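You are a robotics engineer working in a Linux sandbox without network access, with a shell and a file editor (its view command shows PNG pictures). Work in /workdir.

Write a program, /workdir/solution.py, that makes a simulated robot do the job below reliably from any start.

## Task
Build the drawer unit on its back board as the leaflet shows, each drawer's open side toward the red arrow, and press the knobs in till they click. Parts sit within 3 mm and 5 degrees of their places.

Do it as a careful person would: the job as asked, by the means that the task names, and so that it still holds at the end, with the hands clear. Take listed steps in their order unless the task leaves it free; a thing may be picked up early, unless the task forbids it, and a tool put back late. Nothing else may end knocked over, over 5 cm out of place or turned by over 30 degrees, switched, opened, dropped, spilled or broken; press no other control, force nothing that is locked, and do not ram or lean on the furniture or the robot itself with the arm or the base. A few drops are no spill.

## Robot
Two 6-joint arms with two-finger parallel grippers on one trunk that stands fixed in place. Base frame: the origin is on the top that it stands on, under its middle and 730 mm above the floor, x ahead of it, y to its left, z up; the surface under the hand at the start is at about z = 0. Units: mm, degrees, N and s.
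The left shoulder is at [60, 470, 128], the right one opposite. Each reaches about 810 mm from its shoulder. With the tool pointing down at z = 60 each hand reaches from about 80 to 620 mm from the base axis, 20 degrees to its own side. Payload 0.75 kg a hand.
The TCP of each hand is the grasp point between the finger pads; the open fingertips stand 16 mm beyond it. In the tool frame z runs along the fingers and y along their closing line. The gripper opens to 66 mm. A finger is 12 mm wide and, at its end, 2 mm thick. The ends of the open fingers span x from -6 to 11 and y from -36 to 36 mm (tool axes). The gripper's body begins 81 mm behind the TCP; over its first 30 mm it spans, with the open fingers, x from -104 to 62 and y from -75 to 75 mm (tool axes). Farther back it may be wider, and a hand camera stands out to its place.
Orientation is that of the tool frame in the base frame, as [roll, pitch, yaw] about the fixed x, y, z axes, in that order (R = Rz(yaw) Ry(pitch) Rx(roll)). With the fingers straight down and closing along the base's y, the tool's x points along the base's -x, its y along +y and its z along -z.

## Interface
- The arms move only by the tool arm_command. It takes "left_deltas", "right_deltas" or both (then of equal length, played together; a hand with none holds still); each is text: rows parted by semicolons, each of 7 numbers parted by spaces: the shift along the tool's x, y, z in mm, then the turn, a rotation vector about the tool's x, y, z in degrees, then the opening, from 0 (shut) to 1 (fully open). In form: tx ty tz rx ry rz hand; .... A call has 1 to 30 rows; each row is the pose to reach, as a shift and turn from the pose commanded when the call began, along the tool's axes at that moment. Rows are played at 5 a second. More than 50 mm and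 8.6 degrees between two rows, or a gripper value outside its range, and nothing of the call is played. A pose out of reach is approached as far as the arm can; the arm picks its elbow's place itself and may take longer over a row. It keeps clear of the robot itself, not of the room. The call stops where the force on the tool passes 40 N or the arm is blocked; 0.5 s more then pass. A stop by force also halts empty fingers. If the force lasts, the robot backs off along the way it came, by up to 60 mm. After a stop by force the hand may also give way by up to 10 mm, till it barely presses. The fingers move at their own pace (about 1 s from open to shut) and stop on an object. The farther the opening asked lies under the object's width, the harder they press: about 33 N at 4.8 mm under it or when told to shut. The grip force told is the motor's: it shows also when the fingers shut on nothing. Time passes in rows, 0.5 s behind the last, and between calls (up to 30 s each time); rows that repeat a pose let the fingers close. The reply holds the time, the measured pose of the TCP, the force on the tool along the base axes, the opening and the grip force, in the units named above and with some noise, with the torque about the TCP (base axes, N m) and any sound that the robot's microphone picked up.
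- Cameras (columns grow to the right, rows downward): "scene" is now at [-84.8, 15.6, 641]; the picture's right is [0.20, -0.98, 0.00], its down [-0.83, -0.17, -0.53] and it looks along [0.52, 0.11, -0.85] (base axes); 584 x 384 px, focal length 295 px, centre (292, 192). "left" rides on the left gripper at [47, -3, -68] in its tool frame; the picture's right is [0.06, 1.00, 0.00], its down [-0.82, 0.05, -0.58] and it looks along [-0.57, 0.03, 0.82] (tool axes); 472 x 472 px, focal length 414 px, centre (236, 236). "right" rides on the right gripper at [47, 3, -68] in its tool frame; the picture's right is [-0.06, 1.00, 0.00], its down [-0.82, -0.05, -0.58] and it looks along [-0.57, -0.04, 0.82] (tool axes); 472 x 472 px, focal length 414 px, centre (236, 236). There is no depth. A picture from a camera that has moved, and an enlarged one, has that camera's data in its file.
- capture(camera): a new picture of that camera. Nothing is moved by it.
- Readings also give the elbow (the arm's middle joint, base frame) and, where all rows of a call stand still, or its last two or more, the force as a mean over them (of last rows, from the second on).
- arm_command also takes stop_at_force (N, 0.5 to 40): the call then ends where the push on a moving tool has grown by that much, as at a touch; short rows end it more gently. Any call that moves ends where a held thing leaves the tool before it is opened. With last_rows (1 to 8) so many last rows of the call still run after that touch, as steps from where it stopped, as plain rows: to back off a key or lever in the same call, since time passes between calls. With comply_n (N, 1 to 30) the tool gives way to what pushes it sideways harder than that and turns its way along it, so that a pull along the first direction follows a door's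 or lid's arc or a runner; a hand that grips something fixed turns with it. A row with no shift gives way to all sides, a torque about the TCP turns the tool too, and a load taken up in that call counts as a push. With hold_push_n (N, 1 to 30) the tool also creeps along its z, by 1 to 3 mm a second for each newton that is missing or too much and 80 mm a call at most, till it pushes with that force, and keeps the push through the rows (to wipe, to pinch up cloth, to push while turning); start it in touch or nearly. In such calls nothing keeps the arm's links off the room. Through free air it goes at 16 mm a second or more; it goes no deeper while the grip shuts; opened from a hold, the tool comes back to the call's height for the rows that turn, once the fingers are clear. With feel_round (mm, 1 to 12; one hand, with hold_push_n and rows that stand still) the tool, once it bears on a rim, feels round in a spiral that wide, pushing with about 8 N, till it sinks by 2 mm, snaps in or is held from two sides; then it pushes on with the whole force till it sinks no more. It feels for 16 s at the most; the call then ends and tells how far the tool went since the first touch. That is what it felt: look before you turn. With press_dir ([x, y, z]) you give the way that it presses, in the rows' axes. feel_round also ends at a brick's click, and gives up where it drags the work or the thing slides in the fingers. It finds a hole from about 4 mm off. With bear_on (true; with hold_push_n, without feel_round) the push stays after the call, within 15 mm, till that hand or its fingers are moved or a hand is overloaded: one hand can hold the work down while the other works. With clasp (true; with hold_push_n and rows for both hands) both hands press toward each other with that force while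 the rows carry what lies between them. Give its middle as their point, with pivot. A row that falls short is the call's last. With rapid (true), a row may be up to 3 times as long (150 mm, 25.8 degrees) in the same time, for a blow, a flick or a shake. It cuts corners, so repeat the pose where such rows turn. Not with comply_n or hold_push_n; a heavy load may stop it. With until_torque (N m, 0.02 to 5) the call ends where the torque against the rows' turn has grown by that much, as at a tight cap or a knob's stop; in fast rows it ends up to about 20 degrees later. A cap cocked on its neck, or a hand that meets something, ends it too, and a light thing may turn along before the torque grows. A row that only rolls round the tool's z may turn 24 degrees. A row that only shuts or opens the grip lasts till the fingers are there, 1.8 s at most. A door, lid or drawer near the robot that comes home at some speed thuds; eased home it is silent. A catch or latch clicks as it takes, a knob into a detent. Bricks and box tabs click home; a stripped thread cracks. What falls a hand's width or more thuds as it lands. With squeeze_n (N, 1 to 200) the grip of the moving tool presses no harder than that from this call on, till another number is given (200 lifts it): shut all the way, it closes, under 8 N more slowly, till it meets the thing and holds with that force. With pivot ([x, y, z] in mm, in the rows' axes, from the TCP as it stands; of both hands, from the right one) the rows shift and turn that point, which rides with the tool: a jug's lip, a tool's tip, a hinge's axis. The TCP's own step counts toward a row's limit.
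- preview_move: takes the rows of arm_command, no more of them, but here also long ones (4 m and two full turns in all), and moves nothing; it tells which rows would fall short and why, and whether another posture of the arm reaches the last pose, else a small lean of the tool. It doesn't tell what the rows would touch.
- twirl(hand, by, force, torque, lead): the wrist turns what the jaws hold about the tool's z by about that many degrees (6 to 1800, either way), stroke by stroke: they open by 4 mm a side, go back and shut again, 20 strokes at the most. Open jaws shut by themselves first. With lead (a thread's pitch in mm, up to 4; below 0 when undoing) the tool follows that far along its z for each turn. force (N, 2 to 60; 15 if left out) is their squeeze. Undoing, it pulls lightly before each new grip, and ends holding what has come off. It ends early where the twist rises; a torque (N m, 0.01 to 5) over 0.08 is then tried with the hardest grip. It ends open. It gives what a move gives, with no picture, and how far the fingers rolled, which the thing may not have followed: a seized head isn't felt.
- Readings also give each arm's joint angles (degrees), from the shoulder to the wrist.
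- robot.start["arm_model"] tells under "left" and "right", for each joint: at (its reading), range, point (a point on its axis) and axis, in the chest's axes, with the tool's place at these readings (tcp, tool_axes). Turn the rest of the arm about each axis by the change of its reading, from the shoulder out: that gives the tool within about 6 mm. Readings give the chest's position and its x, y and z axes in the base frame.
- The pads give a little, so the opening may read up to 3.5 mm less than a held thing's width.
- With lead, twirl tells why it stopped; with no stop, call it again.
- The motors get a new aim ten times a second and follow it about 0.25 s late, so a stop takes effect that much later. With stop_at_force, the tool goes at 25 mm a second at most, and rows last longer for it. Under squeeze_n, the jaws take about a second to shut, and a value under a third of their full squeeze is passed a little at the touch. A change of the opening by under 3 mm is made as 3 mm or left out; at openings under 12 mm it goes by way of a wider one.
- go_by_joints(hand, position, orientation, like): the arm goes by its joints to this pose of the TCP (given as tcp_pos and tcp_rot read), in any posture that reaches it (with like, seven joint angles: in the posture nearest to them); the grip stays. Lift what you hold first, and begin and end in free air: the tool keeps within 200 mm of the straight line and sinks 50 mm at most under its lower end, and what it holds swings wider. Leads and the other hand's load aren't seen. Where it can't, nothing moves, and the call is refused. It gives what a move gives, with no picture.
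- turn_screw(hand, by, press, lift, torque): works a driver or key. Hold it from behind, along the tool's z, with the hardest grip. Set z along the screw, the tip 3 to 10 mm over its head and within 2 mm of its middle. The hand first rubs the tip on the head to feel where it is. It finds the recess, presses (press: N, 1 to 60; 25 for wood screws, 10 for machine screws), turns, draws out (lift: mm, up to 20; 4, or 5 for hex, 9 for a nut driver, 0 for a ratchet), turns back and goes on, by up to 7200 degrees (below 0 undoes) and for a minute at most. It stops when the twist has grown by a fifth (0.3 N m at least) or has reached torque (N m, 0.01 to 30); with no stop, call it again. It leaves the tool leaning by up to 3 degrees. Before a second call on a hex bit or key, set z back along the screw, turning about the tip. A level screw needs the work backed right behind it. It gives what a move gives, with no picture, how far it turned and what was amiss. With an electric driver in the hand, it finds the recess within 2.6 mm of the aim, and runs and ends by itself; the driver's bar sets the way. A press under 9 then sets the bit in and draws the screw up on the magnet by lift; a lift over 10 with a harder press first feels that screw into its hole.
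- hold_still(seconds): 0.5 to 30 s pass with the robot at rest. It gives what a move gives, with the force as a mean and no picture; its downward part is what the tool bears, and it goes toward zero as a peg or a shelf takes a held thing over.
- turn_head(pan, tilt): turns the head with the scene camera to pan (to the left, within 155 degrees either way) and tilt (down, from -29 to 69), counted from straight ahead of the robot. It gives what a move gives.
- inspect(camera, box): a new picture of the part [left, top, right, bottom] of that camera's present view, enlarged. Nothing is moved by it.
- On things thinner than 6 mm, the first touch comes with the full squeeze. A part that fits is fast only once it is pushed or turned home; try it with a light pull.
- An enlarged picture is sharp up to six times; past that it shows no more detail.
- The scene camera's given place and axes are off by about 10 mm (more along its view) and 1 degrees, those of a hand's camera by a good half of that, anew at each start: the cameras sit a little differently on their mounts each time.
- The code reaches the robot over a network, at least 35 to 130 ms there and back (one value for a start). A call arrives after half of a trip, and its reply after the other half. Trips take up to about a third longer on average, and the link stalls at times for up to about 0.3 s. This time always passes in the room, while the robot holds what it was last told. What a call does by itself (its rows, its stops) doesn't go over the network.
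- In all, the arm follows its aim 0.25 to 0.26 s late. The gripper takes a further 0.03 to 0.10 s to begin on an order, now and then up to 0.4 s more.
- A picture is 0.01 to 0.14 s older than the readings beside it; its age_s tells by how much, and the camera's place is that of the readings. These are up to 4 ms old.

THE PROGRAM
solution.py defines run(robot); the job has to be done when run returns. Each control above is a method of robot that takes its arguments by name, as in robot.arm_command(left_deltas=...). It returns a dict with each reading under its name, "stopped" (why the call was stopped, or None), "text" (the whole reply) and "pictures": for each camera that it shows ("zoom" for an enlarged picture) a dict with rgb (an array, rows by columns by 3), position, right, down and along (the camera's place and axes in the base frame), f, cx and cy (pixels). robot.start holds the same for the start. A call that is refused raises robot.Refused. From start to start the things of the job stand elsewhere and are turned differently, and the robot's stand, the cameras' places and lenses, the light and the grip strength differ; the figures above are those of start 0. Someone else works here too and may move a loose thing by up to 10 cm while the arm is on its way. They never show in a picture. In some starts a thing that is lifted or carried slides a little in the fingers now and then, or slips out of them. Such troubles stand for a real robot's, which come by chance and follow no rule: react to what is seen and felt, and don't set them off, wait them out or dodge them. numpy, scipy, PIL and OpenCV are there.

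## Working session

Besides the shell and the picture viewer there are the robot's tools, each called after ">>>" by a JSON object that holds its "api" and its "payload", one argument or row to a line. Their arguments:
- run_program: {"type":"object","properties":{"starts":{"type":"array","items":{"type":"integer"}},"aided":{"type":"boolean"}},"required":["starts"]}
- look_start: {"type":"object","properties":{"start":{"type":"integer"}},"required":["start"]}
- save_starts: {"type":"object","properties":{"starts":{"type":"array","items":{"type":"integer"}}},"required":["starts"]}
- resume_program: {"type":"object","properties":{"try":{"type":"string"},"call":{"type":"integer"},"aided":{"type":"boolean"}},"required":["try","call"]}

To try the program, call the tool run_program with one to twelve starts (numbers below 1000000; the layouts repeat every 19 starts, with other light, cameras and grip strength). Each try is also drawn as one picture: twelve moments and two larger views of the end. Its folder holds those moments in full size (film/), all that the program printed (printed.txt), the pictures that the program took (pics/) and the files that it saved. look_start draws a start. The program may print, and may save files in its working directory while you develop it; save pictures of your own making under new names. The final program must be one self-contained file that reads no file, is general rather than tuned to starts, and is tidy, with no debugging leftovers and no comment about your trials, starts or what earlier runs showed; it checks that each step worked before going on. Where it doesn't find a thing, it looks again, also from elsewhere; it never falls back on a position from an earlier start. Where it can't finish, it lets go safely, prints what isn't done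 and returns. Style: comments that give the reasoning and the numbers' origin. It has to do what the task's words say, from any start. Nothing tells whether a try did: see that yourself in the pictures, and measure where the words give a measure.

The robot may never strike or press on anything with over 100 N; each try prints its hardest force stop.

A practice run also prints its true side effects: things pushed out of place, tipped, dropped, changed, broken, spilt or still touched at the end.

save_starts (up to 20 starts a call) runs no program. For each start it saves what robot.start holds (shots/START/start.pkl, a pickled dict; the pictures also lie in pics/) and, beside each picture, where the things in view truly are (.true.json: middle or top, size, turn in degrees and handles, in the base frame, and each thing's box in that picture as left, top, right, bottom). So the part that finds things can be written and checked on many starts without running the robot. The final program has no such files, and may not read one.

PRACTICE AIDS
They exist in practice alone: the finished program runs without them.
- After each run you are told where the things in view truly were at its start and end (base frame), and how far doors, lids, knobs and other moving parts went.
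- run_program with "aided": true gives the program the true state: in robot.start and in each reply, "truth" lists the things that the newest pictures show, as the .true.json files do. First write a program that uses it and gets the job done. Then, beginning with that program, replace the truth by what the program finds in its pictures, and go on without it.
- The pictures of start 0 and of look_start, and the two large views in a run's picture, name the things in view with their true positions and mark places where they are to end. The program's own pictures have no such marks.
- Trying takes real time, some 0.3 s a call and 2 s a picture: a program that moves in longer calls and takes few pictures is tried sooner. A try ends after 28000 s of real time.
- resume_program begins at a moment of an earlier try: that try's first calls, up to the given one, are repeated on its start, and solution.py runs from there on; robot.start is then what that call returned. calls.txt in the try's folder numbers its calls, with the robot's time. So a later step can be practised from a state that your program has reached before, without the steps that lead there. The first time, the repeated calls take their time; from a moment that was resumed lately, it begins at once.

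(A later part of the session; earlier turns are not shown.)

```bash
cd /workdir && cat src/i_plan.py
```

```text
# ---------------------------------------------------------------- choosing the arm, the grip and the way
Way = namedtuple("Way", "cost arm thing T grip spot", defaults=[None] * 5)      # T: the thing's pose that the grip is for


# Where the wrist is, in the unit's frame, as the side boards, the cross boards and the short dividers enter.
WORK_WRISTS = np.array([[s * x, t * y, z] for x, y, z in ((SIDE_X, 0, 270), (0, CROSS_Y, 350), (DIVIDER_X, 26, 350))
                        for s in (1, -1) for t in (1, -1)])


def cheapest(ways):
    return min(ways, key=lambda way: way[0])


def drawn_back(tool, by=48.0):
    return tool @ shift(z=-by)


class Planner(Bench):
    def __init__(self, robot):
        super().__init__(robot)
        self.mistrust = Counter()           # extra costs for the grips that have gone wrong

    def effort(self, arm, tools, opening):
        """How awkward the worst of some tool poses is: near the arm's limits, or near things. Infinite if one is impossible."""
        if not all(arm.in_range(tool) for tool in tools):
            return np.inf
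        worst = 0.0
        for tool in tools:
            q = arm.reach(tool)
            awkward = np.inf if q is None else arm.awkwardness(q, tool)
            room = -1 if awkward == np.inf else self.room(arm, q, opening)
            if room < 1:
                return np.inf
            worst = max(worst, awkward + 4 * max(0, 5 - room))
        return worst

    def lifted(self, arm, shape, T, grip):
        """The tool pose that holds a thing over T, clear of all on the table; leant toward the arm if its reach needs it."""
        top = max(thing.corners[:, 2].max() for thing in self.things if thing.name not in ("pole", "leaflet"))
        axis = unit(np.cross(UP, arm.shoulder - T[:3, 3]))
        for tilt in range(0, 26, 5):
            leant = pose(T[:3, 3], (turn(*axis * tilt) @ T)[:3, :3])
            tool = shift(z=max(0.0, top + 26 - apply(leant, shape.corners())[:, 2].min())) @ leant @ grip
            if arm.stretch(tool) < FULL_STRETCH - 20:
                break
        return tool

    def pick_effort(self, arm, kind, T, grip):
        """The effort to take a thing up at T, or to set it down there."""
        effort = self.effort(arm, [T @ grip.T, drawn_back(T @ grip.T)], grip.opening)
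        return effort if effort == np.inf else max(effort, self.effort(arm, [self.lifted(arm, kind.shape, T, grip.T)], grip.width))

    def put_ways(self, arm, step, grip):
        """The effort, place, leading corner and height of letting go of each way to put in a part that is held so."""
        kind, ways = step.kind, [(np.inf, None, None, None)]
        for place in step.places:
            target, end = self.unit.T @ place, (np.inf, None)
            for drop in kind.drops:
                last, cost = shift(z=drop) @ target @ grip.T, 0.7 * (drop - kind.drops[0])
                if cost < end[0]:
                    end = cheapest([end, (cost + self.effort(arm, [last, drawn_back(last)], grip.width + 8), drop)])
            for corner in kind.corners[:1 if kind is KNOBS else 4] if end[0] < np.inf else ():
                poses = [kind.step(target, corner, *row)[0] for phase in kind.entry for row in phase]
                if all(arm.in_range(T @ grip.T) for T in poses):
                    tools = [poses[0] @ grip.T, self.lifted(arm, kind.shape, poses[0], grip.T), shift(z=kind.rim) @ target @ grip.T]
                    # The end that is farther from the fingers leads best: it gives way and so doesn't wedge.
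                    cost = 2 * (np.sign(corner[0]) * grip.T[0, 3] > 15)
                    # A drawer is drawn against a divider rather than against a side board, which would lean.
                    cost += 10 * (kind is DRAWERS and abs(apply(place, corner)[0]) > 2 * DIVIDER_X)
                    ways.append((end[0] + cost + self.effort(arm, tools, grip.width), place, corner, end[1]))
        return sorted(ways, key=lambda way: way[0])

    def best_grip(self, arm, kind, T, onward, limit=np.inf):
        """The cheapest way to take up a part at T, if any costs under the limit; onward(k) is the effort of the rest."""
        best = Way(limit)
        for k, grip in enumerate(kind.grips):
            cost = grip.cost + self.mistrust[arm.side, id(grip)]
            for each in kind.alike(T):
                if cost < best.cost and lean(each @ grip.T) > 95:
                    pick = cost + self.pick_effort(arm, kind, each, grip)
                    if pick < best.cost:
                        best = cheapest([best, Way(pick + onward(k), arm, None, each, grip)])
        return best

    def strain(self, T):
        """By how many mm the left wrist, upright over the places of a unit at T, is beyond its easy range."""
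        arm = self.left
        wrists = apply(inv(arm.base) @ T, WORK_WRISTS) - arm.points[1]
        inward = np.radians(WAIST_LIMIT - 5 + arm.offsets[0])
        return max(0.0, -(wrists[:, :2] @ [np.sin(inward), np.cos(inward)]).min(), np.linalg.norm(wrists, axis=1).max() - 565)

    def better_place(self):
        """The way to draw the back board to where the left arm, which alone reaches the rack, can work all over it."""
        T, others, cloud = self.unit.T, self.besides(self.unit), BACK_BOARD.cloud()
        room = min(20, clearance(apply(T, cloud), others) - 1)
        # A move that the task would not even call out of place, under 5 cm and 30 degrees, is preferred.
        moves = sorted((self.strain(slid(T, x, y, yaw)) + 0.15 * np.hypot(x, y) + 0.3 * abs(yaw) + 30 * (np.hypot(x, y) > 45), x, y, yaw)
                       for x in range(-120, 121, 10) for y in range(-120, 121, 10) for yaw in range(-24, 25, 8))
        for cost, *move in moves:
            if cost > self.strain(T) - 12:
                return Way(np.inf)
            if all(clearance(apply(slid(T, *np.multiply(move, part)), cloud), others) > min(room, 20 * part) for part in (1, 0.75, 0.5, 0.25)):
                spot, best = slid(T, *move), Way(np.inf)
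                for arm, grip in ((arm, grip) for grip in BACK_GRIPS for arm in self.arms):
                    # The board follows best where it is drawn from in front, as a cart is.
                    cost = grip.cost - 10 * unit(spot[:2, 3] - T[:2, 3]) @ unit((T @ grip.T)[:2, 3] - T[:2, 3])
                    for self.unit.T in (T, spot) if cost < best.cost else ():
                        tool = self.unit.T @ grip.T
                        cost += self.effort(arm, [tool, drawn_back(tool)], grip.opening)
                    self.unit.T = T
                    best = cheapest([best, Way(cost, arm, self.unit, T, grip, spot)])
                if best.arm:
                    return best
        return Way(np.inf)

    def spots(self, kind, thing, rest):
        """Ways to set a thing down on a free part of the table, those that both arms reach best first."""
        radius = np.ptp(apply(rest, kind.shape.corners()), axis=0)[:2].max() / 2 + 14
        disc = np.array([[r * np.cos(a), r * np.sin(a), 8] for a in np.arange(12) * np.pi / 6 for r in (radius, radius / 2)])
        spots = [np.array([x, y, 0]) for x in range(110, 480, 35) for y in range(-245, 260, 35)]
        # Within 230 mm of the base, a point midway between the arms needs their waists turned in too far.
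        spots.sort(key=lambda spot: max(np.linalg.norm(spot - arm.shoulder) for arm in self.arms) + max(0, 230 - spot[0]) / 3)
        others = self.besides(thing)
        return [flat(*spot[:2], yaw) @ rest for spot in spots if clearance(spot + disc, others) > 15 for yaw in range(0, 360, 30)]

    def free_spot(self, arm, kind, grip, thing=None):
        """The effort and the pose to set down a thing that is held so."""
        best = (np.inf, None)
        for cost, rest in zip([0] + [60] * len(kind.rests), kind.rests):
            for count, spot in enumerate(self.spots(kind, thing, rest) if lean(rest @ grip.T) > 115 and cost < best[0] else ()):
                if best[0] < cost + count / 12:         # the longer the search, the less it asks
                    break
                best = cheapest([best, (cost + self.pick_effort(arm, kind, spot, grip), spot)])
        return best

    def rescue(self, kind, thing):
        """The way to set a fallen thing on a free spot."""
        spot = lru_cache(maxsize=None)(lambda arm, k: self.free_spot(arm, kind, kind.grips[k], thing))
        way = cheapest([self.best_grip(arm, kind, thing.T, lambda k: 100 + spot(arm, k)[0]) for arm in self.arms])
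        if way.arm:
            way = way._replace(thing=thing, spot=spot(way.arm, [grip is way.grip for grip in kind.grips].index(True))[1])
        return way

    def plan(self, step, things):
        """The cheapest way to bring one of the things to a step's place. With a spot, it is first set down there."""
        kind = step.kind

        @lru_cache(maxsize=None)
        def put(arm, k):
            return self.put_ways(arm, step, kind.grips[k])[0][0]

        def straight(T, limit):
            best = Way(limit)
            for arm in self.arms:
                best = cheapest([best, self.best_grip(arm, kind, T, lambda k: put(arm, k), best.cost)])
            return best

        # A fallen drawer's way round is sure only once it stands again.
        best, fallen = Way(np.inf), [thing for thing in things if thing.fallen and kind is DRAWERS]
        things = [thing for thing in things if thing not in fallen]
        for thing in things:
            best = cheapest([best, straight(thing.T, best.cost)._replace(thing=thing)])
        # Setting a thing down on the way is worth it only where the straight way is very awkward.
        detour = 35
        if kind in (DRAWERS, KNOBS) and best.cost > detour:
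            firsts = [self.best_grip(arm, kind, thing.T, lambda k: 0)._replace(thing=thing) for thing in things for arm in self.arms]
            for first in sorted(firsts, key=lambda way: way.cost):
                for count, spot in enumerate(self.spots(kind, first.thing, kind.rests[0]) if detour + first.cost < best.cost else ()):
                    if best.cost < detour + first.cost + count / 12:        # the longer the search, the less it asks
                        break
                    later = straight(spot, best.cost - detour - first.cost)
                    if later.arm:
                        way = self.best_grip(first.arm, kind, first.thing.T, lambda k: detour + later.cost
                                             + self.pick_effort(first.arm, kind, spot, kind.grips[k]), best.cost)
                        best = cheapest([best, way._replace(thing=first.thing, spot=spot)])
                if best.spot is not None:
                    break
        return best if best.arm else cheapest([best] + [self.rescue(kind, thing) for thing in fallen])

    def choose(self):
        """The way to do one of the steps of the kind that is due; that step becomes the first on the list."""
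        kind, best, chosen = self.todo[0].kind, Way(np.inf), 0
        for k, step in enumerate(self.todo):
            if step.kind is kind and best.cost > 70:
                way = self.plan(step, [thing for thing in self.named(kind.name) if thing.colour == step.colour])
                if way.cost < best.cost:
                    best, chosen = way, k
        self.todo.insert(0, self.todo.pop(chosen))
        return best
```

```bash
cd /workdir && cat src/j_job.py
```

```text
# ---------------------------------------------------------------- doing the job
UNIT_SLACK = (1.5, 1.5, 0, 0, 0, 0.6)       # the back board lies loose, and creeps a little under the work
KNOB_FORCES = (10, 14, 17)                  # with the joints' friction, 19 N read as 40 N, at which the robot stops
IN_PLACE = (1, 1, 4, 2, 2, 1)               # how far a part that has gone in may be from its seat


class Job(Planner):
    def __init__(self, robot):
        super().__init__(robot)
        self.taken = None                   # the way by which the thing in the hand was taken

    # ---- taking and letting go
    def seize(self, kind, way):
        """Shuts the fingers on a thing; gives where it was in the tool's frame just before."""
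        arm, thing, grip = way.arm, way.thing, way.grip
        thing.T, arm.aim_opening = way.T, grip.opening
        self.park(self.other(arm))
        self.travel(arm, drawn_back(thing.T @ grip.T))
        if not self.measure(arm, [(thing, self.slack(kind, thing))], scene=False, trials=self.nudged(thing.T)):
            if thing is not self.unit:
                self.lose(thing)
            raise Trouble("a %s isn't where it was" % thing.name)
        tool = thing.T @ grip.T
        self.move(arm, drawn_back(tool, 26), tool, pace=0.4)
        note('  at grip', to_step(inv(tool) @ arm.tool))
        if (inv(tool) @ arm.tool)[2, 3] < -5:
            self.mistrust[arm.side, id(grip)] += 15
            raise Trouble("the fingers landed on something")
        between = inv(arm.tool) @ thing.T
        self.grip(arm, 0)
        note('  width', arm.opening)
        self.taken = way
        if not self.holds(arm):
            self.mistrust[arm.side, id(grip)] += 15
            raise Trouble("the fingers didn't close on the %s" % thing.name)
        return between

    def take(self, kind, way):
        arm, thing, grip = way.arm, way.thing, way.grip
        between = self.seize(kind, way)
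        # The pads centre the thing between them and square it to them; its place along them stays.
        step = to_step(between @ grip.T) * [1, 0, 1, 0, 1, 0]
        arm.held = Thing(thing.name, thing.shape, from_step(step) @ inv(grip.T), thing.colour)
        self.things.remove(thing)
        self.move(arm, shift(z=22) @ arm.tool, pace=0.3, settle=False)
        self.move(arm, self.lifted(arm, thing.shape, way.T, grip.T), pace=0.8)
        self.see_load(arm)

    def see_load(self, arm):
        if not self.holds(arm) or not self.measure(arm, scene=arm.held.shape is not KNOB):
            raise Trouble("the %s isn't in the hand as it should be" % arm.held.name)

    @staticmethod
    def slack(kind, thing):
        """How far a thing that waits may be from where it was last seen."""
        if kind is KNOBS:
            return (4, 4, 0, 0, 0, 0) if abs(thing.T[2, 2]) > 0.9 else (1.5, 5, 5, 10, 5, 0)
        if thing.fallen:
            return 4, 4, 4, 4, 4, 4
        return UNIT_SLACK if thing.name == "unit" else (8, 8, 0, 0, 0, 8) if kind is DRAWERS else (1.5, 1, 1, 1.5, 0, 0.5)

    @staticmethod
    def nudged(T):
        return [slid(T, x, y, yaw) for x in range(-12, 13, 2) for y in range(-12, 13, 2) for yaw in range(-12, 13, 4)]

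    def holds(self, arm):
        return -4 < arm.opening - self.taken.grip.width < 2        # the pads give by up to 3.5 mm

    def let_go(self, arm):
        self.grip(arm, min(self.taken.grip.width + 9, FULL_OPENING), rows=4)
        arm.held = None
        self.move(arm, drawn_back(arm.tool), pace=0.5)

    def set_down(self, arm, spot=None):
        """Sets the held part down on a spot; or on any free one, if the hold is not as that spot needs."""
        kind, held = KINDS[arm.held.name], arm.held
        grip = self.taken.grip._replace(T=inv(held.T))
        if spot is None or self.pick_effort(arm, kind, spot, grip) == np.inf:
            spot = self.free_spot(arm, kind, grip)[1]
        if spot is None:
            raise Trouble("there is no room to set the %s down" % kind.name)
        self.travel(arm, self.lifted(arm, kind.shape, spot, grip.T), settle=False)
        self.move(arm, shift(z=25) @ spot @ grip.T, pace=0.8)
        seen = self.measure(arm, scene=False)
        tool = spot @ inv(held.T)
        self.press(arm, [(shift(z=4) @ tool, [0, 0, 0], spot[:3, 3], 5), (tool, [0, 0, -1.5], spot[:3, 3], 4),
                         (tool, [0, 0, -1.5], spot[:3, 3], 2)])
        note('  set down', to_step(inv(spot) @ arm.load.T))
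        miss = arm.load.T[:3, 3] - spot[:3, 3]
        if miss[2] > (6 if seen else 20):
            raise Trouble("something is in the way where the %s was to be set down" % kind.name)
        self.let_go(arm)
        thing = Thing(kind.name, kind.shape, shift(*miss[:2]) @ spot, held.colour)
        self.things.append(thing)
        if self.taken.thing.fallen or not seen:
            self.lose(thing)
            self.survey()

    def draw_near(self):
        """Draws the back board to a better place, if the arm has trouble reaching it."""
        for _ in range(3):
            way = self.better_place()
            note('draw', self.strain(self.unit.T), way.cost, way.arm and (way.arm.side, to_step(inv(way.T) @ way.spot), way.grip.width, way.grip.T[:3, 3]))
            if not way.arm:
                return
            self.seize(None, way)
            self.move(way.arm, way.spot @ inv(self.unit.T) @ way.arm.tool, pace=0.15)
            self.unit.T = way.spot
            self.let_go(way.arm)
            self.survey()

    def fetch(self):
        """Takes up a part that is due, so that it can go in from that grip."""
        kind = self.todo[0].kind
        for _ in range(5):
            if kind is KNOBS and not self.named("knob"):
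                self.find_knobs()
            way = self.choose()
            note('plan', kind.name, self.todo[0].colour, way.cost, way.arm and (way.arm.side, way.thing.T[:3, 3], round(180 - lean(way.T @ way.grip.T)),
                 way.grip.width, way.spot is not None and way.spot[:3, 3]), 't', self.robot.t, 'call', self.robot.n)
            if not way.arm:
                raise Trouble("no %s is %s" % (kind.name, "within reach" if self.named(kind.name) else "to be seen"))
            self.take(kind, way)
            if way.spot is None:
                return
            self.set_down(way.arm, way.spot)
        raise Trouble("the %s can't be brought within reach" % kind.name)

    # ---- putting a part in
    def offset(self, arm, place):
        """The held part's pose as seen from its seat."""
        return inv(self.unit.T @ place) @ arm.load.T

    def play(self, arm, kind, place, corner, rows):
        """Takes the held part through some entry rows and looks where it has got to."""
        steps = [kind.step(self.unit.T @ place, corner, *row) for row in rows]
        self.press(arm, [(T @ inv(arm.held.T), *rest) for T, *rest in steps])
        note('  played', to_step(self.offset(arm, place)), arm.force)
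        self.check(arm, pressed=True)
        note('  off', to_step(self.offset(arm, place)))
        return self.offset(arm, place)

    def check(self, arm, pressed=False):
        if not self.holds(arm) or not self.measure(arm, [(self.unit, UNIT_SLACK)], pressed=pressed):
            raise Trouble("the unit or the held part isn't where it should be")

    def withdraw(self, arm, kind, place):
        """Draws the held part out, and back over where it was taken: from there the scene camera sees it and the unit."""
        self.move(arm, shift(z=max(0.0, kind.rim - self.offset(arm, place)[2, 3]) + 10) @ arm.tool, pace=0.25, settle=False)
        self.move(arm, self.lifted(arm, kind.shape, arm.load.T, inv(arm.held.T)), pace=0.7, settle=False)
        self.travel(arm, self.lifted(arm, kind.shape, self.taken.T, self.taken.grip.T))
        self.see_load(arm)

    def insert(self, arm, step):
        kind, place, corner = step.kind, None, None
        for attempt in range(6):
            if kind in (CROSSES, LONGS):
                self.straighten()
            ways = [way for way in self.put_ways(arm, step, self.taken.grip._replace(T=inv(arm.held.T))) if way[0] < np.inf]
            note('insert', kind.name, [(round(way[0]), way[3]) for way in ways][:4], 't', self.robot.t)
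            if not ways:
                raise Trouble("the %s can't be brought to its place" % kind.name)
            # Each corner leads twice; the second try makes up for what went wrong in the first.
            ways = [way for way in ways if way[1] is place] or [way for way in ways if way[1] is ways[0][1]]
            if attempt % 2 == 0:
                ways, nudges = [way for way in ways if way[2] is not corner] or ways, np.zeros(len(kind.entry))
            else:
                ways = [way for way in ways if way[2] is corner] or ways
            _, place, corner, drop = ways[0]

            def first():
                return kind.step(self.unit.T @ place, corner, *kind.entry[0][0])[0]

            self.travel(arm, self.lifted(arm, kind.shape, first(), inv(arm.held.T)))
            self.check(arm)
            if np.linalg.norm(arm.load.T[:3, 3] - first()[:3, 3]) > 18:
                self.move(arm, shift(z=8) @ first() @ inv(arm.held.T), pace=0.6)
                self.check(arm)
            self.left_at, self.clicked = (arm, place), False
            for phase, rows in enumerate(kind.entry):
                offset = self.play(arm, kind, place, corner, [(along + nudges[phase], *rest) for along, *rest in rows])
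                fault = kind.fault(phase, offset, corner)
                nudges[phase] += fault
                if fault:
                    note('  FAULT', phase, float(fault))
                    break
            if not fault and kind is KNOBS:
                self.bear_down(arm, arm.tool, arm.load.T[:3, 3], KNOB_FORCES[:2])
            if not fault and (kind is KNOBS or self.lower(arm, kind, place, corner, drop)):
                self.let_go(arm)
                return
            self.withdraw(arm, kind, place)
            self.left_at = None
        raise Trouble("the %s doesn't go in" % kind.name)

    def lower(self, arm, kind, place, corner, drop):
        """Lowers a part that has entered; gives whether it went all the way."""
        end, catches, sweeps = kind.rim - 9, 0, 0
        for goal in (*kind.pauses, drop):
            while kind.height(self.offset(arm, place)) > goal + 2.3:
                step = to_step(self.offset(arm, place))
                height, caught = step[2], kind.height(self.offset(arm, place)) > end + 3
                astray = kind in (CROSSES, LONGS) and (not sweeps or self.beside_notch(place, step))
                catches, sweeps = catches + (caught and not astray), sweeps + astray
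                if catches > 3 or sweeps > 3:
                    return False
                if not astray:
                    # The walls hold the part in line more finely than a picture shows: where it is now, it is right.
                    # Only the side boards don't, since they give way.
                    step *= [kind in (CROSSES, LONGS), 0, 1] + [height > kind.rim - 20] * 3
                    arm.held.T = inv(arm.tool) @ self.unit.T @ place @ from_step(step)
                rows = [kind.level(height + 1.5 * caught, (0, 0, 0), 2)]
                if astray:
                    # Swung slowly to and fro, an end that rubs on a side board beside its notch drops into it.
                    end, swing = height - (10 if sweeps == 1 else 3), 1.5 + sweeps
                    rows += [(-0.4 * step[0] * np.sign(corner[0]), trail / 2, h - kind.rim, 0, 0, trail, (0, 0, 0), 0, count)
                             for h, trail, count in zip(np.linspace(height, end, 5), (0, swing, -swing, swing / 2), (2, 4, 8, 6))]
                elif caught or goal > 0 and height < goal + 11:
                    # On a ledge the load soon holds the part fast. So there it sinks by only a millimetre while it is
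                    # pushed once round in a circle.
                    end = max(goal, height - 5) if caught else goal
                    rows += [kind.level(h, (1.1 * np.cos(2 * np.pi * h), 1.1 * np.sin(2 * np.pi * h), 0))
                             for h in np.arange(height + 1.5 * caught, end + 1, -1 / 8)]
                else:
                    end = goal      # the last 12 mm go slowly, since that is where a board meets its groove's rim
                    rows += [kind.level(goal + 12, (0, 0, 0), int((height - goal) / 8))] * int(height > goal + 16)
                self.play(arm, kind, place, corner, rows + [kind.level(end, (0, 0, -0.5 - 2 * (end == 0)), count) for count in (4, 2)])
        return True

    def beside_notch(self, place, step):
        """Whether an end of the held part reaches less than a fifth of the 3.5 mm into its notch."""
        along = step[0] * place[0, 0] * np.array([1, -1])
        depths = 3.5 + along - np.radians(self.leans()) * (step[2] + place[2, 3] + GROOVE_DEPTH)
        note('  depths', depths)
        return depths.min() < 0.7

    # ---- seeing that it is home
    def over(self, point):
        """The arm and the tool pose to press on a point: leant a little, so that one known corner of the fingers bears."""
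        ways = []
        for arm in self.arms:
            x, y, _ = point - arm.shoulder
            for tilt, turned in ((tilt, turned) for tilt in (8, 16, 24, 32, 40) for turned in (0, 60, -60, 110, -110)):
                tool = flat(*point[:2], np.degrees(np.arctan2(y, x)) + turned, point[2]) @ turn(y=-tilt) @ DOWN @ shift(*-FRONT_TIP)
                cost = 0.3 * tilt + 0.05 * abs(turned) + 0.02 * np.linalg.norm(point - arm.tool[:3, 3])
                ways.append((cost + self.effort(arm, [shift(z=h) @ tool for h in (5, 50)], 0), arm, tool))
        effort, arm, tool = cheapest(ways)
        if effort == np.inf:
            raise Trouble("no hand can press there")
        self.park(self.other(arm))
        return arm, tool

    def bear_down(self, arm, tool, point, forces):
        """Presses down with one force after the other, until something clicks."""
        steps = [(tool, [0, 0, -force], point, rows) for force in forces for rows in (4, 2)]
        for k in range(0, len(steps), 2):
            if not self.clicked:
                self.press(arm, steps[k:k + 2])
                note('  pressed', steps[k][1], arm.tool[:3, 3] - tool[:3, 3], arm.force, self.clicked)
        self.send(arm, [arm.aim_for(arm.q)] * 3)

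    def push(self, point, forces):
        """Presses with the shut fingertips on a point of the unit's frame, harder and harder until something clicks."""
        arm, tool = self.over(apply(self.unit.T, point))
        tool = inv(self.unit.T) @ tool
        arm.aim_opening = 0
        self.travel(arm, shift(z=25) @ self.unit.T @ tool)
        if not self.measure(arm, [(self.unit, UNIT_SLACK)]):
            raise Trouble("the unit isn't where it should be")
        tool, point = self.unit.T @ tool, apply(self.unit.T, point)
        self.press(arm, [(shift(z=4) @ tool, [0, 0, 0], point, 5), (tool, [0, 0, -2], point, 4)])
        self.bear_down(arm, tool, point, forces)
        self.move(arm, shift(z=40) @ tool, pace=0.5)
        return arm

    def seat(self, step):
        """Looks at the part that was let go in its place, and presses it home if it isn't."""
        kind, (arm, place) = step.kind, self.left_at
        top = kind.shape.corners()[:, 2].max() + (kind is KNOBS)
        for attempt in range(4):
            part = Thing(kind.name, kind.shape, self.unit.T @ place)
            if np.linalg.norm(arm.tool[:3, 3] - apply(part.T, [0, 0, top])) > 110:
                arm, tool = self.over(apply(part.T, [0, 0, top]))
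                self.travel(arm, shift(z=50) @ tool)
            trials = [shift(z=z) @ part.T for z in np.arange(0, kind.rim, 1.5)]
            found = self.measure(arm, [(self.unit, UNIT_SLACK), (part, IN_PLACE)], trials=trials)
            offset = inv(self.unit.T @ place) @ part.T
            note('  seat', found, to_step(offset), self.clicked)
            if not found or np.linalg.norm(offset[:2, 3]) > 3:
                self.left_at = None
                self.lose(Thing(kind.name, kind.shape, self.unit.T @ place, step.colour))
                raise Trouble("the %s isn't in its place" % kind.name)
            if kind.height(offset) < 2.5 and (kind is not KNOBS or self.clicked):
                self.done.append((self.todo.pop(0).kind, place))
                self.unit.shape = self.assembly()
                self.left_at = None
                return
            arm = self.push(apply(place, [0, 0, top + max(0, offset[2, 3])]), KNOB_FORCES if kind is KNOBS else (3, 6))
        raise Trouble("the %s doesn't go home" % kind.name)

    def assembly(self, without=None):
        """The shape of the back board with the parts that are in."""
        shape = Shape().add(BACK_BOARD)
        for kind, place in self.done:
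            if place is not without:
                shape.add(kind.shape, place)
        return shape

    def leans(self):
        """By how much each side board leans outward; 0 where it is hidden."""
        view, found = self.scene_view(self.unit.corners, margin=8), []
        for _, place in self.done[:2]:
            seat = self.unit.T @ place
            others = [Thing("unit", self.assembly(place), self.unit.T)] + [part for arm in self.arms for part in arm.blinds] \
                + [arm.load for arm in self.arms if arm.held]
            fit = max((Fit([(view, SIDE_BOARD, lambda x: (view.T, seat @ turn(x=x[0])), others)], [5], (4, 2.5, 1.5), [start])
                       for start in (0, 3, 6, 9, -4)), key=lambda fit: fit.merit)
            note('  lean', fit.x, fit.hits, fit.expected)
            found.append(fit.x[0] * (fit.share > 0.7 and fit.hits[0] > 30))
        return np.array(found)

    def straighten(self):
        """Pushes upright each side board that leans; pushed over by more than 4 degrees, one wedges in its groove.

        It is pushed at its upper edge by the face of the board in the hand, or else by the side of the shut fingers.
        """
        for _ in range(4):
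            leans, holder = self.leans(), self.holder()
            worst = abs(leans).argmax()
            if abs(leans[worst]) < 2:
                return
            seat, out, ways = self.unit.T @ self.done[worst][1], -np.sign(leans[worst]), []
            if holder:
                half, tools = holder.held.shape.corners()[:, 1].max(), [turn(z=yaw) @ inv(holder.held.T) for yaw in (0, 180)]
            else:
                half, tools = 7.5, [grip.T for grip in grips((0, 0, 0), 0, 0, 0, TILTS)]        # a finger, 12 mm behind its end
            for arm, tool, x in product([holder] if holder else self.arms, tools, (0, 35, -35)):
                near, far = (seat @ shift(x, out * (6 + half + gap), 83 - 12) @ tool for gap in (0, 6 + 1.5 * abs(leans[worst])))
                cost = self.effort(arm, [far, shift(z=40) @ far], arm.opening * bool(holder)) + 0.4 * (180 - lean(far)) + 0.1 * abs(x)
                if cost < np.inf and arm.in_range(near) and self.room(arm, arm.reach(far), 0, arm.held) > 2:
                    ways.append((cost, arm, near, far))
            if not ways:
                break
            _, arm, near, far = cheapest(ways)
            note('straighten', leans, arm.side)
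            self.park(self.other(arm))
            arm.aim_opening = 0
            self.travel(arm, shift(z=40) @ far)
            self.measure(arm, [(self.unit, UNIT_SLACK)])
            self.move(arm, far, pace=0.4)
            # Once a cross board is in, there is something to push against.
            force = -out * seat[:3, 1] * (1.0 if len(self.done) > 2 else 0.0)
            self.press(arm, [(near, force, apply(near, PAD), rows) for rows in (7, 3)])
            self.move(arm, far, shift(z=40) @ far, pace=0.4)
            self.park(arm)
        raise Trouble("a side board doesn't stay upright")

    # ---- the whole
    def recover(self):
        """After a trouble: frees the hands, takes them out of the way and looks at everything afresh."""
        for arm in self.arms:
            if arm.held and not self.holds(arm):
                if not self.left_at:
                    self.lose(arm.load)
                arm.held = None
            if arm.held:
                self.left_at = None
                if arm.load.corners[:, 2].min() < 130 and arm.tool[2, 3] < 200:
                    self.move(arm, self.lifted(arm, arm.held.shape, arm.load.T, inv(arm.held.T)), pace=0.3)
            elif arm.tool[2, 3] < 150:
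                self.grip(arm, min(arm.opening + 9, FULL_OPENING), rows=4)
                self.move(arm, drawn_back(arm.tool), pace=0.4)
        self.survey()

    def next_step(self, troubles):
        """Puts in the part that is due, going on from wherever the last trouble left it."""
        arm = self.holder()
        if arm and troubles > 1 and arm.held.shape in (DRAWER, KNOB):       # it goes better with a fresh hold
            self.mistrust[arm.side, id(self.taken.grip)] += 15
            self.set_down(arm)
        if not self.left_at:
            if not self.holder():
                if not self.done:
                    self.draw_near()
                self.fetch()
            self.insert(self.holder(), self.todo[0])
        self.seat(self.todo[0])

    def persist(self, action):
        """Tries an action until it works, seven times at the most."""
        for troubles in range(7):
            try:
                if troubles:
                    self.recover()
                return action(troubles)
            except Trouble as trouble:
                note('TROUBLE', trouble, 't', self.robot.t, 'call', self.robot.n)
                last = trouble
        raise last

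    def finish(self, troubles):
        for arm in self.arms:
            self.park(arm)
        self.find_unit()
        self.straighten()

    def give_up(self):
        """Sets down what is held and takes the hands away."""
        self.recover()
        if self.holder():
            self.set_down(self.holder())
        for arm in self.arms:
            self.park(arm)
```

```bash
cd /workdir && cat tw.py t2.py drops.py devrec.py dg.py ck.py dv.py
```

```text
from dv import *
L=pickle.load(open('tmp/layouts.pkl','rb'))
class R: pass
def world(n):
    r=R(); r.start=pickle.load(open(f'shots/{n}/start.pkl','rb')); r.t=0; j=Job(r); th=L[n]
    b=[t for t in th if 'back' in t['name']][0]; j.unit=Thing('unit',BACK_BOARD,flat(*b['centre'][:2],b['yaw'],18)@shift(y=-12.5)); j.things.append(j.unit)
    ry=[t for t in th if 'divider' in t['name'] or 'side' in t['name']][0]['centre'][1]
    j.things+=[Thing(a,s,shift(330,ry)@T) for (a,s),T in zip(RACK_ORDER,RACK_PLACES)]+[Thing("rack",RAILS,shift(330,ry))]
    for t in th:
        if 'drawer' in t['name']: d=Thing('drawer',DRAWER,flat(*t['centre'][:2],t['yaw'])); d.colour='dark' if 'dark' in t['name'] else 'pale'; j.things.append(d)
    j.things+=[Thing('strip',STRIP,shift(335,ry-600)),Thing('tray',TRAY,shift(330,ry-760)),Thing('leaflet',LEAFLET,shift(490,b['centre'][1]+20)@LEAFLET_LEAN)]
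    rng=np.random.default_rng(n)
    for k in range(6):
        if k in (0,4): T=shift(210+50*k,ry-600)@STANDING
        else:
            for _ in range(200):
                T=flat(210+50*k+rng.uniform(-10,10),ry-600-rng.uniform(25,95),rng.uniform(0,360))@LYING
                if clearance(apply(T,KNOB.cloud(3)),j.things)>2: break
        j.things.append(Thing('knob',KNOB,T))
    for a in j.arms: a.q=a.reach(shift(300,a.shoulder[1],260)@DOWN)
    return j
if __name__=='__main__':
  for n in eval(sys.argv[1]):
    j=world(n); t=time.time(); out=[]
    w=j.better_place(); out.append('strain %.0f'%j.strain(j.unit.T))
    if w.arm: out.append('MOVE %s %s %d w%d ->%.0f'%(w.arm.side[0],(w.spot-w.T)[:2,3].round(),wrap(heading(w.spot)-heading(w.T)),w.grip.width,j.strain(w.spot))); j.unit.T=w.spot
    for step in STEPS[:int(sys.argv[2])]:
        kind=step.kind; s=''
        for _ in range(3):
            way=j.plan(step,[th for th in j.named(kind.name) if th.colour==step.colour])
            if not way.arm: s+='NONE'; break
            s+='%s%.0f/%d'%(way.arm.side[0],way.cost,round(180-lean(way.T@way.grip.T)))
            if way.spot is None: j.things.remove(way.thing); break
            way.thing.T=way.spot; s+='>'
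        if kind is KNOBS: a,T=j.over(apply(j.unit.T@step.places[0],[0,0,28])); s+='p%s%.0f'%(a.side[0],180-lean(T))
        out.append(s); j.unit.shape=Shape().add(j.unit.shape).add(kind.shape,step.places[0])
    print(n,' '.join(out),'%.1fs'%(time.time()-t),flush=True)
from drops import *
import dv
ims=[]; last=[]
dv.note=lambda *a:last.append(a)
for name,job,k,T0,at,v,hv,truth in sum([drops(k) for k in sys.argv[1:]],[]):
    views=[w for w in(v,hv) if w]
    for w in views: w.heed=1.0
    t=time.time()
    tilts=[turn(**{ax:a}) for ax in 'xy' for a in range(0,181,15)] if k is DRAWERS else [turn(x=a) for a in range(-90,91,15)]
    T=find_fallen(views,k.shape,tilts,0 if k is DRAWERS else 15,at[:3,3],job.things,[[],[]])
    print(name,k.name[:5],len(views),'%.0fs'%(time.time()-t),T is not None and (apply(T,[0,0,42]).round(),round(lean(T))),[(a,float(b)) for a,b in last[-1][1][:3]])
    im=overlay(v,[Thing('',k.shape,T)] if T is not None else [],330/max(v.size),job.things); cv2.putText(im,name,(3,14),0,0.5,(255,0,0),1); ims.append(im)
sheet(ims,5,'tmp/%s.png'%sys.argv[1])
from ck import *
def drops(kind):
    out=[]
    for f in sorted(glob.glob('runs/022_*/ck_*_d*.pkl')):
        r=type('R',(),{})(); job,k,T0,at,v,hv,truth=restore(r,f)
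        if kind in k.name: out.append((f[14:16].strip('/')+'/'+f.split('_')[-1][:-4],job,k,T0,at,v,hv,truth))
    return out
def thumb(name,v,size=300,box=None):
    im=v.rgb.astype(np.uint8)
    if box is not None: im=im[box[1]:box[3],box[0]:box[2]]
    s=size/max(im.shape[:2]); im=np.ascontiguousarray(cv2.resize(im,None,fx=s,fy=s,interpolation=cv2.INTER_AREA)); cv2.putText(im,name,(3,14),0,0.5,(255,0,0),1); return im
if __name__=='__main__':
    ims=[]
    for name,job,k,T0,at,v,hv,truth in sum([drops(k) for k in sys.argv[1:]],[]):
        ims.append(thumb('%s %s h%d'%(name,k.name[:5],at[2,3]-T0[2,3]),hv if k is KNOBS and hv else v,int(330)))
    sheet(ims,5)


# ---- development only
import pickle, time, os, traceback
np.set_printoptions(suppress=True, linewidth=170, precision=2)
class Rec:
    def __init__(s, robot):
        s.r = robot; s.start = robot.start; s.Refused = robot.Refused; s.log = []; s.n = 0; s.t = robot.start.get('t', 0); s.truth = robot.start.get('truth')
    def __getattr__(s, name):
        f = getattr(s.__dict__['r'], name)
        def g(**k):
            s.n += 1
            r = f(**k); s.t = r.get('t', s.t)
            if r.get('truth'): s.truth = r['truth']
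            s.log.append((s.n, name, k, {a: b for a, b in r.items() if a != 'pictures'}))
            return r
        return g
    def save(s): pickle.dump(s.log, open('calls.pkl', 'wb')); pickle.dump(dict(s.start), open('start.pkl', 'wb'))
def truth_things(robot):
    t = robot.truth
    if isinstance(t, dict): t = t.get('things', t.get('scene'))
    return t
import sys, types
def _register():
    if __name__ not in sys.modules or not hasattr(sys.modules[__name__], 'Rig'):
        m = types.ModuleType(__name__); m.__dict__.update(globals()); sys.modules[__name__] = m
def checkpoint(robot, name, state):
    _register(); names = {id(v): k for k, v in globals().items() if isinstance(v, (Shape, Kind))}
    class P(pickle.Pickler):
        def persistent_id(s, o):
            if isinstance(o, Rec): return 'robot'
            return names.get(id(o))
        def reducer_override(s, o):
            if isinstance(o, View):
                d = dict(o.__dict__); d['maps'] = {}; d['rgb'] = d['rgb'].astype(np.uint8)
                return (_mkview, (d,))
            return NotImplemented
    with open('ck_%03d_%s.pkl' % (robot.n + getattr(robot, 'n0', 0) if False else robot.n, name), 'wb') as f: P(f).dump(state)
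    note('checkpoint', name, 'after call', robot.n, 't', robot.t)
def _mkview(d):
    v = View.__new__(View); v.__dict__.update(d); v.rgb = v.rgb.astype(np.float32); return v
def restore(robot, path):
    class U(pickle.Unpickler):
        def persistent_load(s, k): return robot if k == 'robot' else globals()[k]
        def find_class(s, m, n): return globals()[n] if n in globals() and not m.startswith(('numpy', 'builtins', 'scipy')) else super().find_class(m, n)
    robot.n = int(os.path.basename(path).split('_')[1])
    return U(open(path, 'rb')).load()
def run(robot):
    robot = Rec(robot); t0 = time.time()
    try: go(robot)
    except Exception as e: note(traceback.format_exc()); print(repr(e))
    robot.save(); print('real %.0f sim %.0f calls %d' % (time.time() - t0, robot.t, robot.n))
def note(*a):
    with open('notes.txt', 'a') as f: print(*[('%.2f' % x if isinstance(x, float) else x) for x in a], file=f)
import sys,re,glob
# dg.py run [starts]: one-line-per-step digest
for f in sorted(glob.glob('runs/%03d_start*/notes.txt'%int(sys.argv[1]))):
    s=f.split('start')[1].split('/')[0]
    if len(sys.argv)>2 and s not in sys.argv[2:]: continue
    out='== '+s; last=None; rep=0
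    for l in open(f):
        if l.startswith('plan'):
            m=re.match(r"plan (\w+).*? (inf|[\d.]+) (None|\('(\w).*?\]\), (\d+), ([\d.]+), (False|array))",l)
            out+=' | %s%s'%({'side':'S','cross':'C','long':'L','short':'Sh','drawer':'D','knob':'K'}[m.group(1)], ':none' if m.group(3)=='None' else '(%s%s%s)'%(m.group(4),m.group(5) if m.group(5)!='0' else '','>' if m.group(7)=='array' else ''))
        elif l.startswith('insert'): out+=' i'
        elif l.startswith('  FAULT'): out+='F%s%s'%(l.split()[1],'+' if float(l.split()[2])>0 else '-')
        elif l.startswith('  played'): out+='.'
        elif l.startswith('  pressed'): out+='p' if 'False' in l else 'P'
        elif l.startswith('straighten'): out+=' STR'+re.sub(r'\s+',' ',l[10:]).rstrip()
        elif l.startswith('draw ') and 'inf' not in l: out+=' draw'
        elif l.startswith('TROUBLE'):
            t=re.sub(r' t [\d.]+ call \d+','',l[8:].strip())[:75]
            out+=' !!' if t==last else '\n   T[%s @%s]'%(t,l.split()[-1]); last=t
        elif l.startswith('checkpoint'): last=None
        elif l.startswith(('Traceback','ValueError','TypeError','IndexError','AttributeError','KeyError')): out+=' '+l.strip()[:80]*(not l.startswith('Traceback'))
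    print(out)
from dv import *
_n=note
exec(open('/workdir/devrec.py').read().split("def run(robot)")[0])
note=_n
def load(run,name):
    f=[f for f in glob.glob(run+'/ck_*_%s.pkl'%name)][0]
    r=Replay(run); r.t=0
    job=restore(r,f); r.k=[i for i,c in enumerate(r.log) if c[0]>r.n][0] if r.log[-1][0]>r.n else len(r.log)
    r.p=sum(c[1] in('capture','inspect') for c in r.log[:r.k])
    return job
def replay(run,ck,step,maxn=999):
    """Replays a step; gives the list of (call, views, things) for each measure."""
    job=load(run,ck); out=[]; views=[]
    hv,sv,me=job.hand_view,job.scene_view,job.measure
    job.hand_view=lambda a:(views.append(hv(a)),views[-1])[1]
    job.scene_view=lambda *a,**k:(views.append(sv(*a,**k)),views[-1])[1]
    def measure(arm,loose=(),**k):
        views.clear(); r=me(arm,loose,**k); views[0].T=arm.tool@arm.mount
        out.append((job.robot.log[job.robot.k-1][0],list(views),[Thing(t.name,t.shape,t.T) for t,_ in loose]+([arm.load] if arm.held else []),arm.blinds))
        if len(out)>=maxn: raise KeyboardInterrupt
        return r
    job.measure=measure; job.robot.n=0
    try: job.do(STEPS[step])
    except (KeyboardInterrupt,Trouble,AssertionError,IndexError) as e: print(repr(e))
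    return job,out
def show(items,cols=3,size=620):
    ims=[]
    for v,things,blinds in items:
        ims.append(overlay(v,things,size/max(v.size),blinds))
    sheet(ims,cols)
def quiet():
    global note
    note=lambda *a:None
import dv
def quiet(): dv.note=lambda *a:None
# offline helpers
import glob,pickle,json,sys,time
for f in sorted(glob.glob('/workdir/src/[a-y]_*.py')): exec(compile(open(f).read(),f,'exec'))
np.set_printoptions(suppress=True,linewidth=170,precision=2)
def loadpic(f):
    f=f[:-4] if f.endswith('.png') else f
    j=json.load(open(f+'.json')); j['rgb']=cv2.imread(f+'.png')[:,:,::-1].copy(); return j
def overlay(view,items,scale=2,others=(),cam=None):
    im=cv2.resize(view.rgb.astype(np.uint8),None,fx=scale,fy=scale,interpolation=cv2.INTER_CUBIC)
    cam=view.T if cam is None else cam
    for k,t in enumerate(items):
        p,a=visible_edges(view,cam,t.shape,t.T,[o for o in [*items,*others] if o is not t],2)
        for u in view.pixels(apply(inv(cam)@t.T,p))*scale:
            cv2.circle(im,(int((u[0]-.5)*16),int((u[1]-.5)*16)),10,[(255,0,0),(0,255,255),(0,80,255),(255,0,255)][k%4],-1,cv2.LINE_AA,4)
    return im
def sheet(ims,cols,path='/workdir/tmp/a.png'):
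    h=max(i.shape[0] for i in ims);w=max(i.shape[1] for i in ims); M=np.zeros((h*((len(ims)+cols-1)//cols),w*cols,3),np.uint8)
    for k,i in enumerate(ims): M[(k//cols)*h:(k//cols)*h+i.shape[0],(k%cols)*w:(k%cols)*w+i.shape[1]]=i
    cv2.imwrite(path,M[:,:,::-1])
class Replay:
    """Gives back the replies of a run, whatever is asked."""
    class Refused(Exception): pass
    def __init__(s,folder):
        s.folder=folder; s.log=pickle.load(open(folder+'/calls.pkl','rb')); s.k=0
        n=int(folder.rstrip('/').split('start')[-1])
        if os.path.exists(folder+'/start.pkl'): s.start=pickle.load(open(folder+'/start.pkl','rb'))
        else: s.start=pickle.load(open(f'/workdir/shots/{n}/start.pkl','rb'))
        s.files=sorted(f for f in glob.glob(folder+'/pics/*.png') if '/000_' not in f); s.p=0
    def __getattr__(s,name):
        def g(**k):
            n,nm,kk,r=s.log[s.k]; s.k+=1; assert nm==name,(n,nm,name)
            r=dict(r)
            if name in('capture','inspect'):
                r['pictures']={kk['camera'] if name=='capture' else 'zoom':loadpic(s.files[s.p])}; s.p+=1
            return r
        return g
import os
def note(*a):
    print(*[('%.2f' % x if isinstance(x, float) else x) for x in a])
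def pics_at(folder,calls,size=420,cols=4,kinds=('capture','inspect')):
    """A sheet of the last pictures taken at or before these calls."""
    log=pickle.load(open(folder+'/calls.pkl','rb')); files=sorted(f for f in glob.glob(folder+'/pics/*.png') if '/000_' not in f)
    taken=[(c[0],c[1],f) for c,f in zip([c for c in log if c[1] in('capture','inspect')],files)]; ims=[]
    for n in calls:
        for kind in kinds:
            m,_,f=[t for t in taken if t[0]<=n and t[1]==kind][-1]
            im=cv2.imread(f)[:,:,::-1]; s=size/max(im.shape[:2]); im=np.ascontiguousarray(cv2.resize(im,None,fx=s,fy=s,interpolation=cv2.INTER_AREA if s<1 else cv2.INTER_CUBIC))
            cv2.putText(im,'%s:%d'%(folder[-3:],m),(5,20),0,0.6,(255,0,0),2); ims.append(im)
    return ims
```

```bash
cd /workdir && sed -i 's/@STANDING/@shift(z=10)/' tw.py && (timeout 550 python3 tw.py "range(0,19,2)" 19 > tmp/tw_a.txt 2>&1 &) ; timeout 550 python3 tw.py "range(1,19,2)" 19 > tmp/tw_b.txt 2>&1; sleep 5; cat tmp/tw_a.txt tmp/tw_b.txt
```

```text
0 strain 17 MOVE l [20.  0.] 0 w9 ->0 l6/0 l2/0 l6/0 l0/0 l0/0 l7/0 l14/0 l15/10 l17/10 l31/20 l50/10 l55/20 l52/40 r10/50pl8 r22/40pl8 l23/45pl8 r21/15pl8 r22/15pl8 r28/20pl8 118.2s
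2 strain 0 l7/0 l0/0 l6/0 l4/10 l0/0 l3/0 l7/10 l32/20 l19/20 r22/20 r40/50 r31/30 r47/20 r16/45pl8 r6/45pl8 r9/45pl8 r57/15>l2/45pl8 r54/0>r2/45pl8 r22/15pl8 86.6s
1 strain 34 MOVE l [30. 20.] 0 w9 ->0 l12/0 l0/0 l6/0 l0/0 l0/0 l7/0 l14/0 l19/20 l16/20 r56/20>l12/20 l35/10 l99/60>l28/10 l51/50 r12/15pl8 r7/45pl8 r7/40pl8 r48/0>l5/45pl8 r54/0>l5/45pl8 r58/20>l5/45pl8 288.6s
3 strain 0 l10/0 l0/0 l6/0 l0/0 l0/0 l7/0 l14/0 l33/30 l22/20 r33/60 l44/30 r44/40 r44/60 l23/45pl8 r24/50pl8 r17/15pl8 r60/15>l9/40pl8 r57/15>r6/45pl8 NONEpl8 143.8s
```

```bash
cd /workdir && pkill -f tw.py; export OMP_NUM_THREADS=1 OPENBLAS_NUM_THREADS=1; nproc; uptime; timeout 500 python3 -m cProfile -s tottime tw.py "[3]" 19 2>&1 | head -40
```

```text
1
 20:31:32 up  5:36,  0 users,  load average: 1.43, 1.63, 1.07
3 strain 0 l10/0 l0/0 l6/0 l0/0 l0/0 l7/0 l14/0 l33/30 l22/20 r33/60 l44/30 r44/40 r44/60 l23/45pl8 r24/50pl8 r17/15pl8 r60/15>l9/40pl8 r57/15>r6/45pl8 NONEpl8 163.3s
         113697635 function calls (113680800 primitive calls) in 163.835 seconds

   Ordered by: internal time

   ncalls  tottime  percall  cumtime  percall filename:lineno(function)
  2836712   32.733    0.000   32.733    0.000 {method 'reduce' of 'numpy.ufunc' objects}
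    54392   21.101    0.000   66.368    0.001 e_rig.py:8(clearance)
   480383   19.137    0.000   37.028    0.000 d_arm.py:72(chain)
  3404001   17.702    0.000   17.702    0.000 {Rodrigues}
  1443158   10.672    0.000   11.035    0.000 a_geom.py:34(apply)
   903925    6.900    0.000    9.580    0.000 _index_tricks_impl.py:344(__getitem__)
   487937    5.223    0.000   17.630    0.000 numeric.py:1556(cross)
  2927642    4.349    0.000    6.866    0.000 numeric.py:1420(normalize_axis_tuple)
  2477682    3.219    0.000    4.423    0.000 _twodim_base_impl.py:176(eye)
   368861    3.163    0.000   55.305    0.000 d_arm.py:82(toward)
  1463811    3.065    0.000   11.226    0.000 numeric.py:1482(moveaxis)
   114306    2.977    0.000   64.934    0.001 d_arm.py:88(solve)
  5317356    2.778    0.000    2.778    0.000 {built-in method numpy.array}
   867790    2.615    0.000    5.048    0.000 a_geom.py:30(inv)
   437775    1.971    0.000    7.867    0.000 _linalg.py:2623(norm)
  1742732    1.852    0.000    4.940    0.000 a_geom.py:15(pose)
   254555    1.433    0.000    3.555    0.000 _linalg.py:382(solve)
  9737335    1.345    0.000    1.345    0.000 {method 'append' of 'list' objects}
  8780399    1.122    0.000    1.122    0.000 {built-in method builtins.isinstance}
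10934141/10932822    0.969    0.000    0.969    0.000 {built-in method builtins.len}
   176057    0.906    0.000    2.351    0.000 d_arm.py:104(waist)
  2959538    0.885    0.000    0.885    0.000 {built-in method numpy.zeros}
  5855284    0.873    0.000    1.289    0.000 numeric.py:1469(<genexpr>)
    54057    0.867    0.000   12.262    0.000 d_arm.py:169(body)
  7883248    0.720    0.000    0.720    0.000 {built-in method _operator.index}
  4391454    0.630    0.000    0.630    0.000 {built-in method numpy.lib.array_utils.normalize_axis_index}
    54057    0.598    0.000   80.541    0.001 e_rig.py:72(room)
  3485961    0.596    0.000    0.596    0.000 {built-in method numpy.asarray}
    57153    0.593    0.000   72.460    0.001 d_arm.py:119(reach)
  1788307    0.512    0.000    0.512    0.000 {method 'transpose' of 'numpy.ndarray' objects}
  1279364    0.491    0.000   15.134    0.000 {method 'max' of 'numpy.ndarray' objects}
  1231198    0.476    0.000    0.476    0.000 {method 'astype' of 'numpy.ndarray' objects}
   261764    0.469    0.000    2.900    0.000 d_arm.py:101(stretch)
  1464342    0.464    0.000    0.639    0.000 {built-in method builtins.sorted}
```

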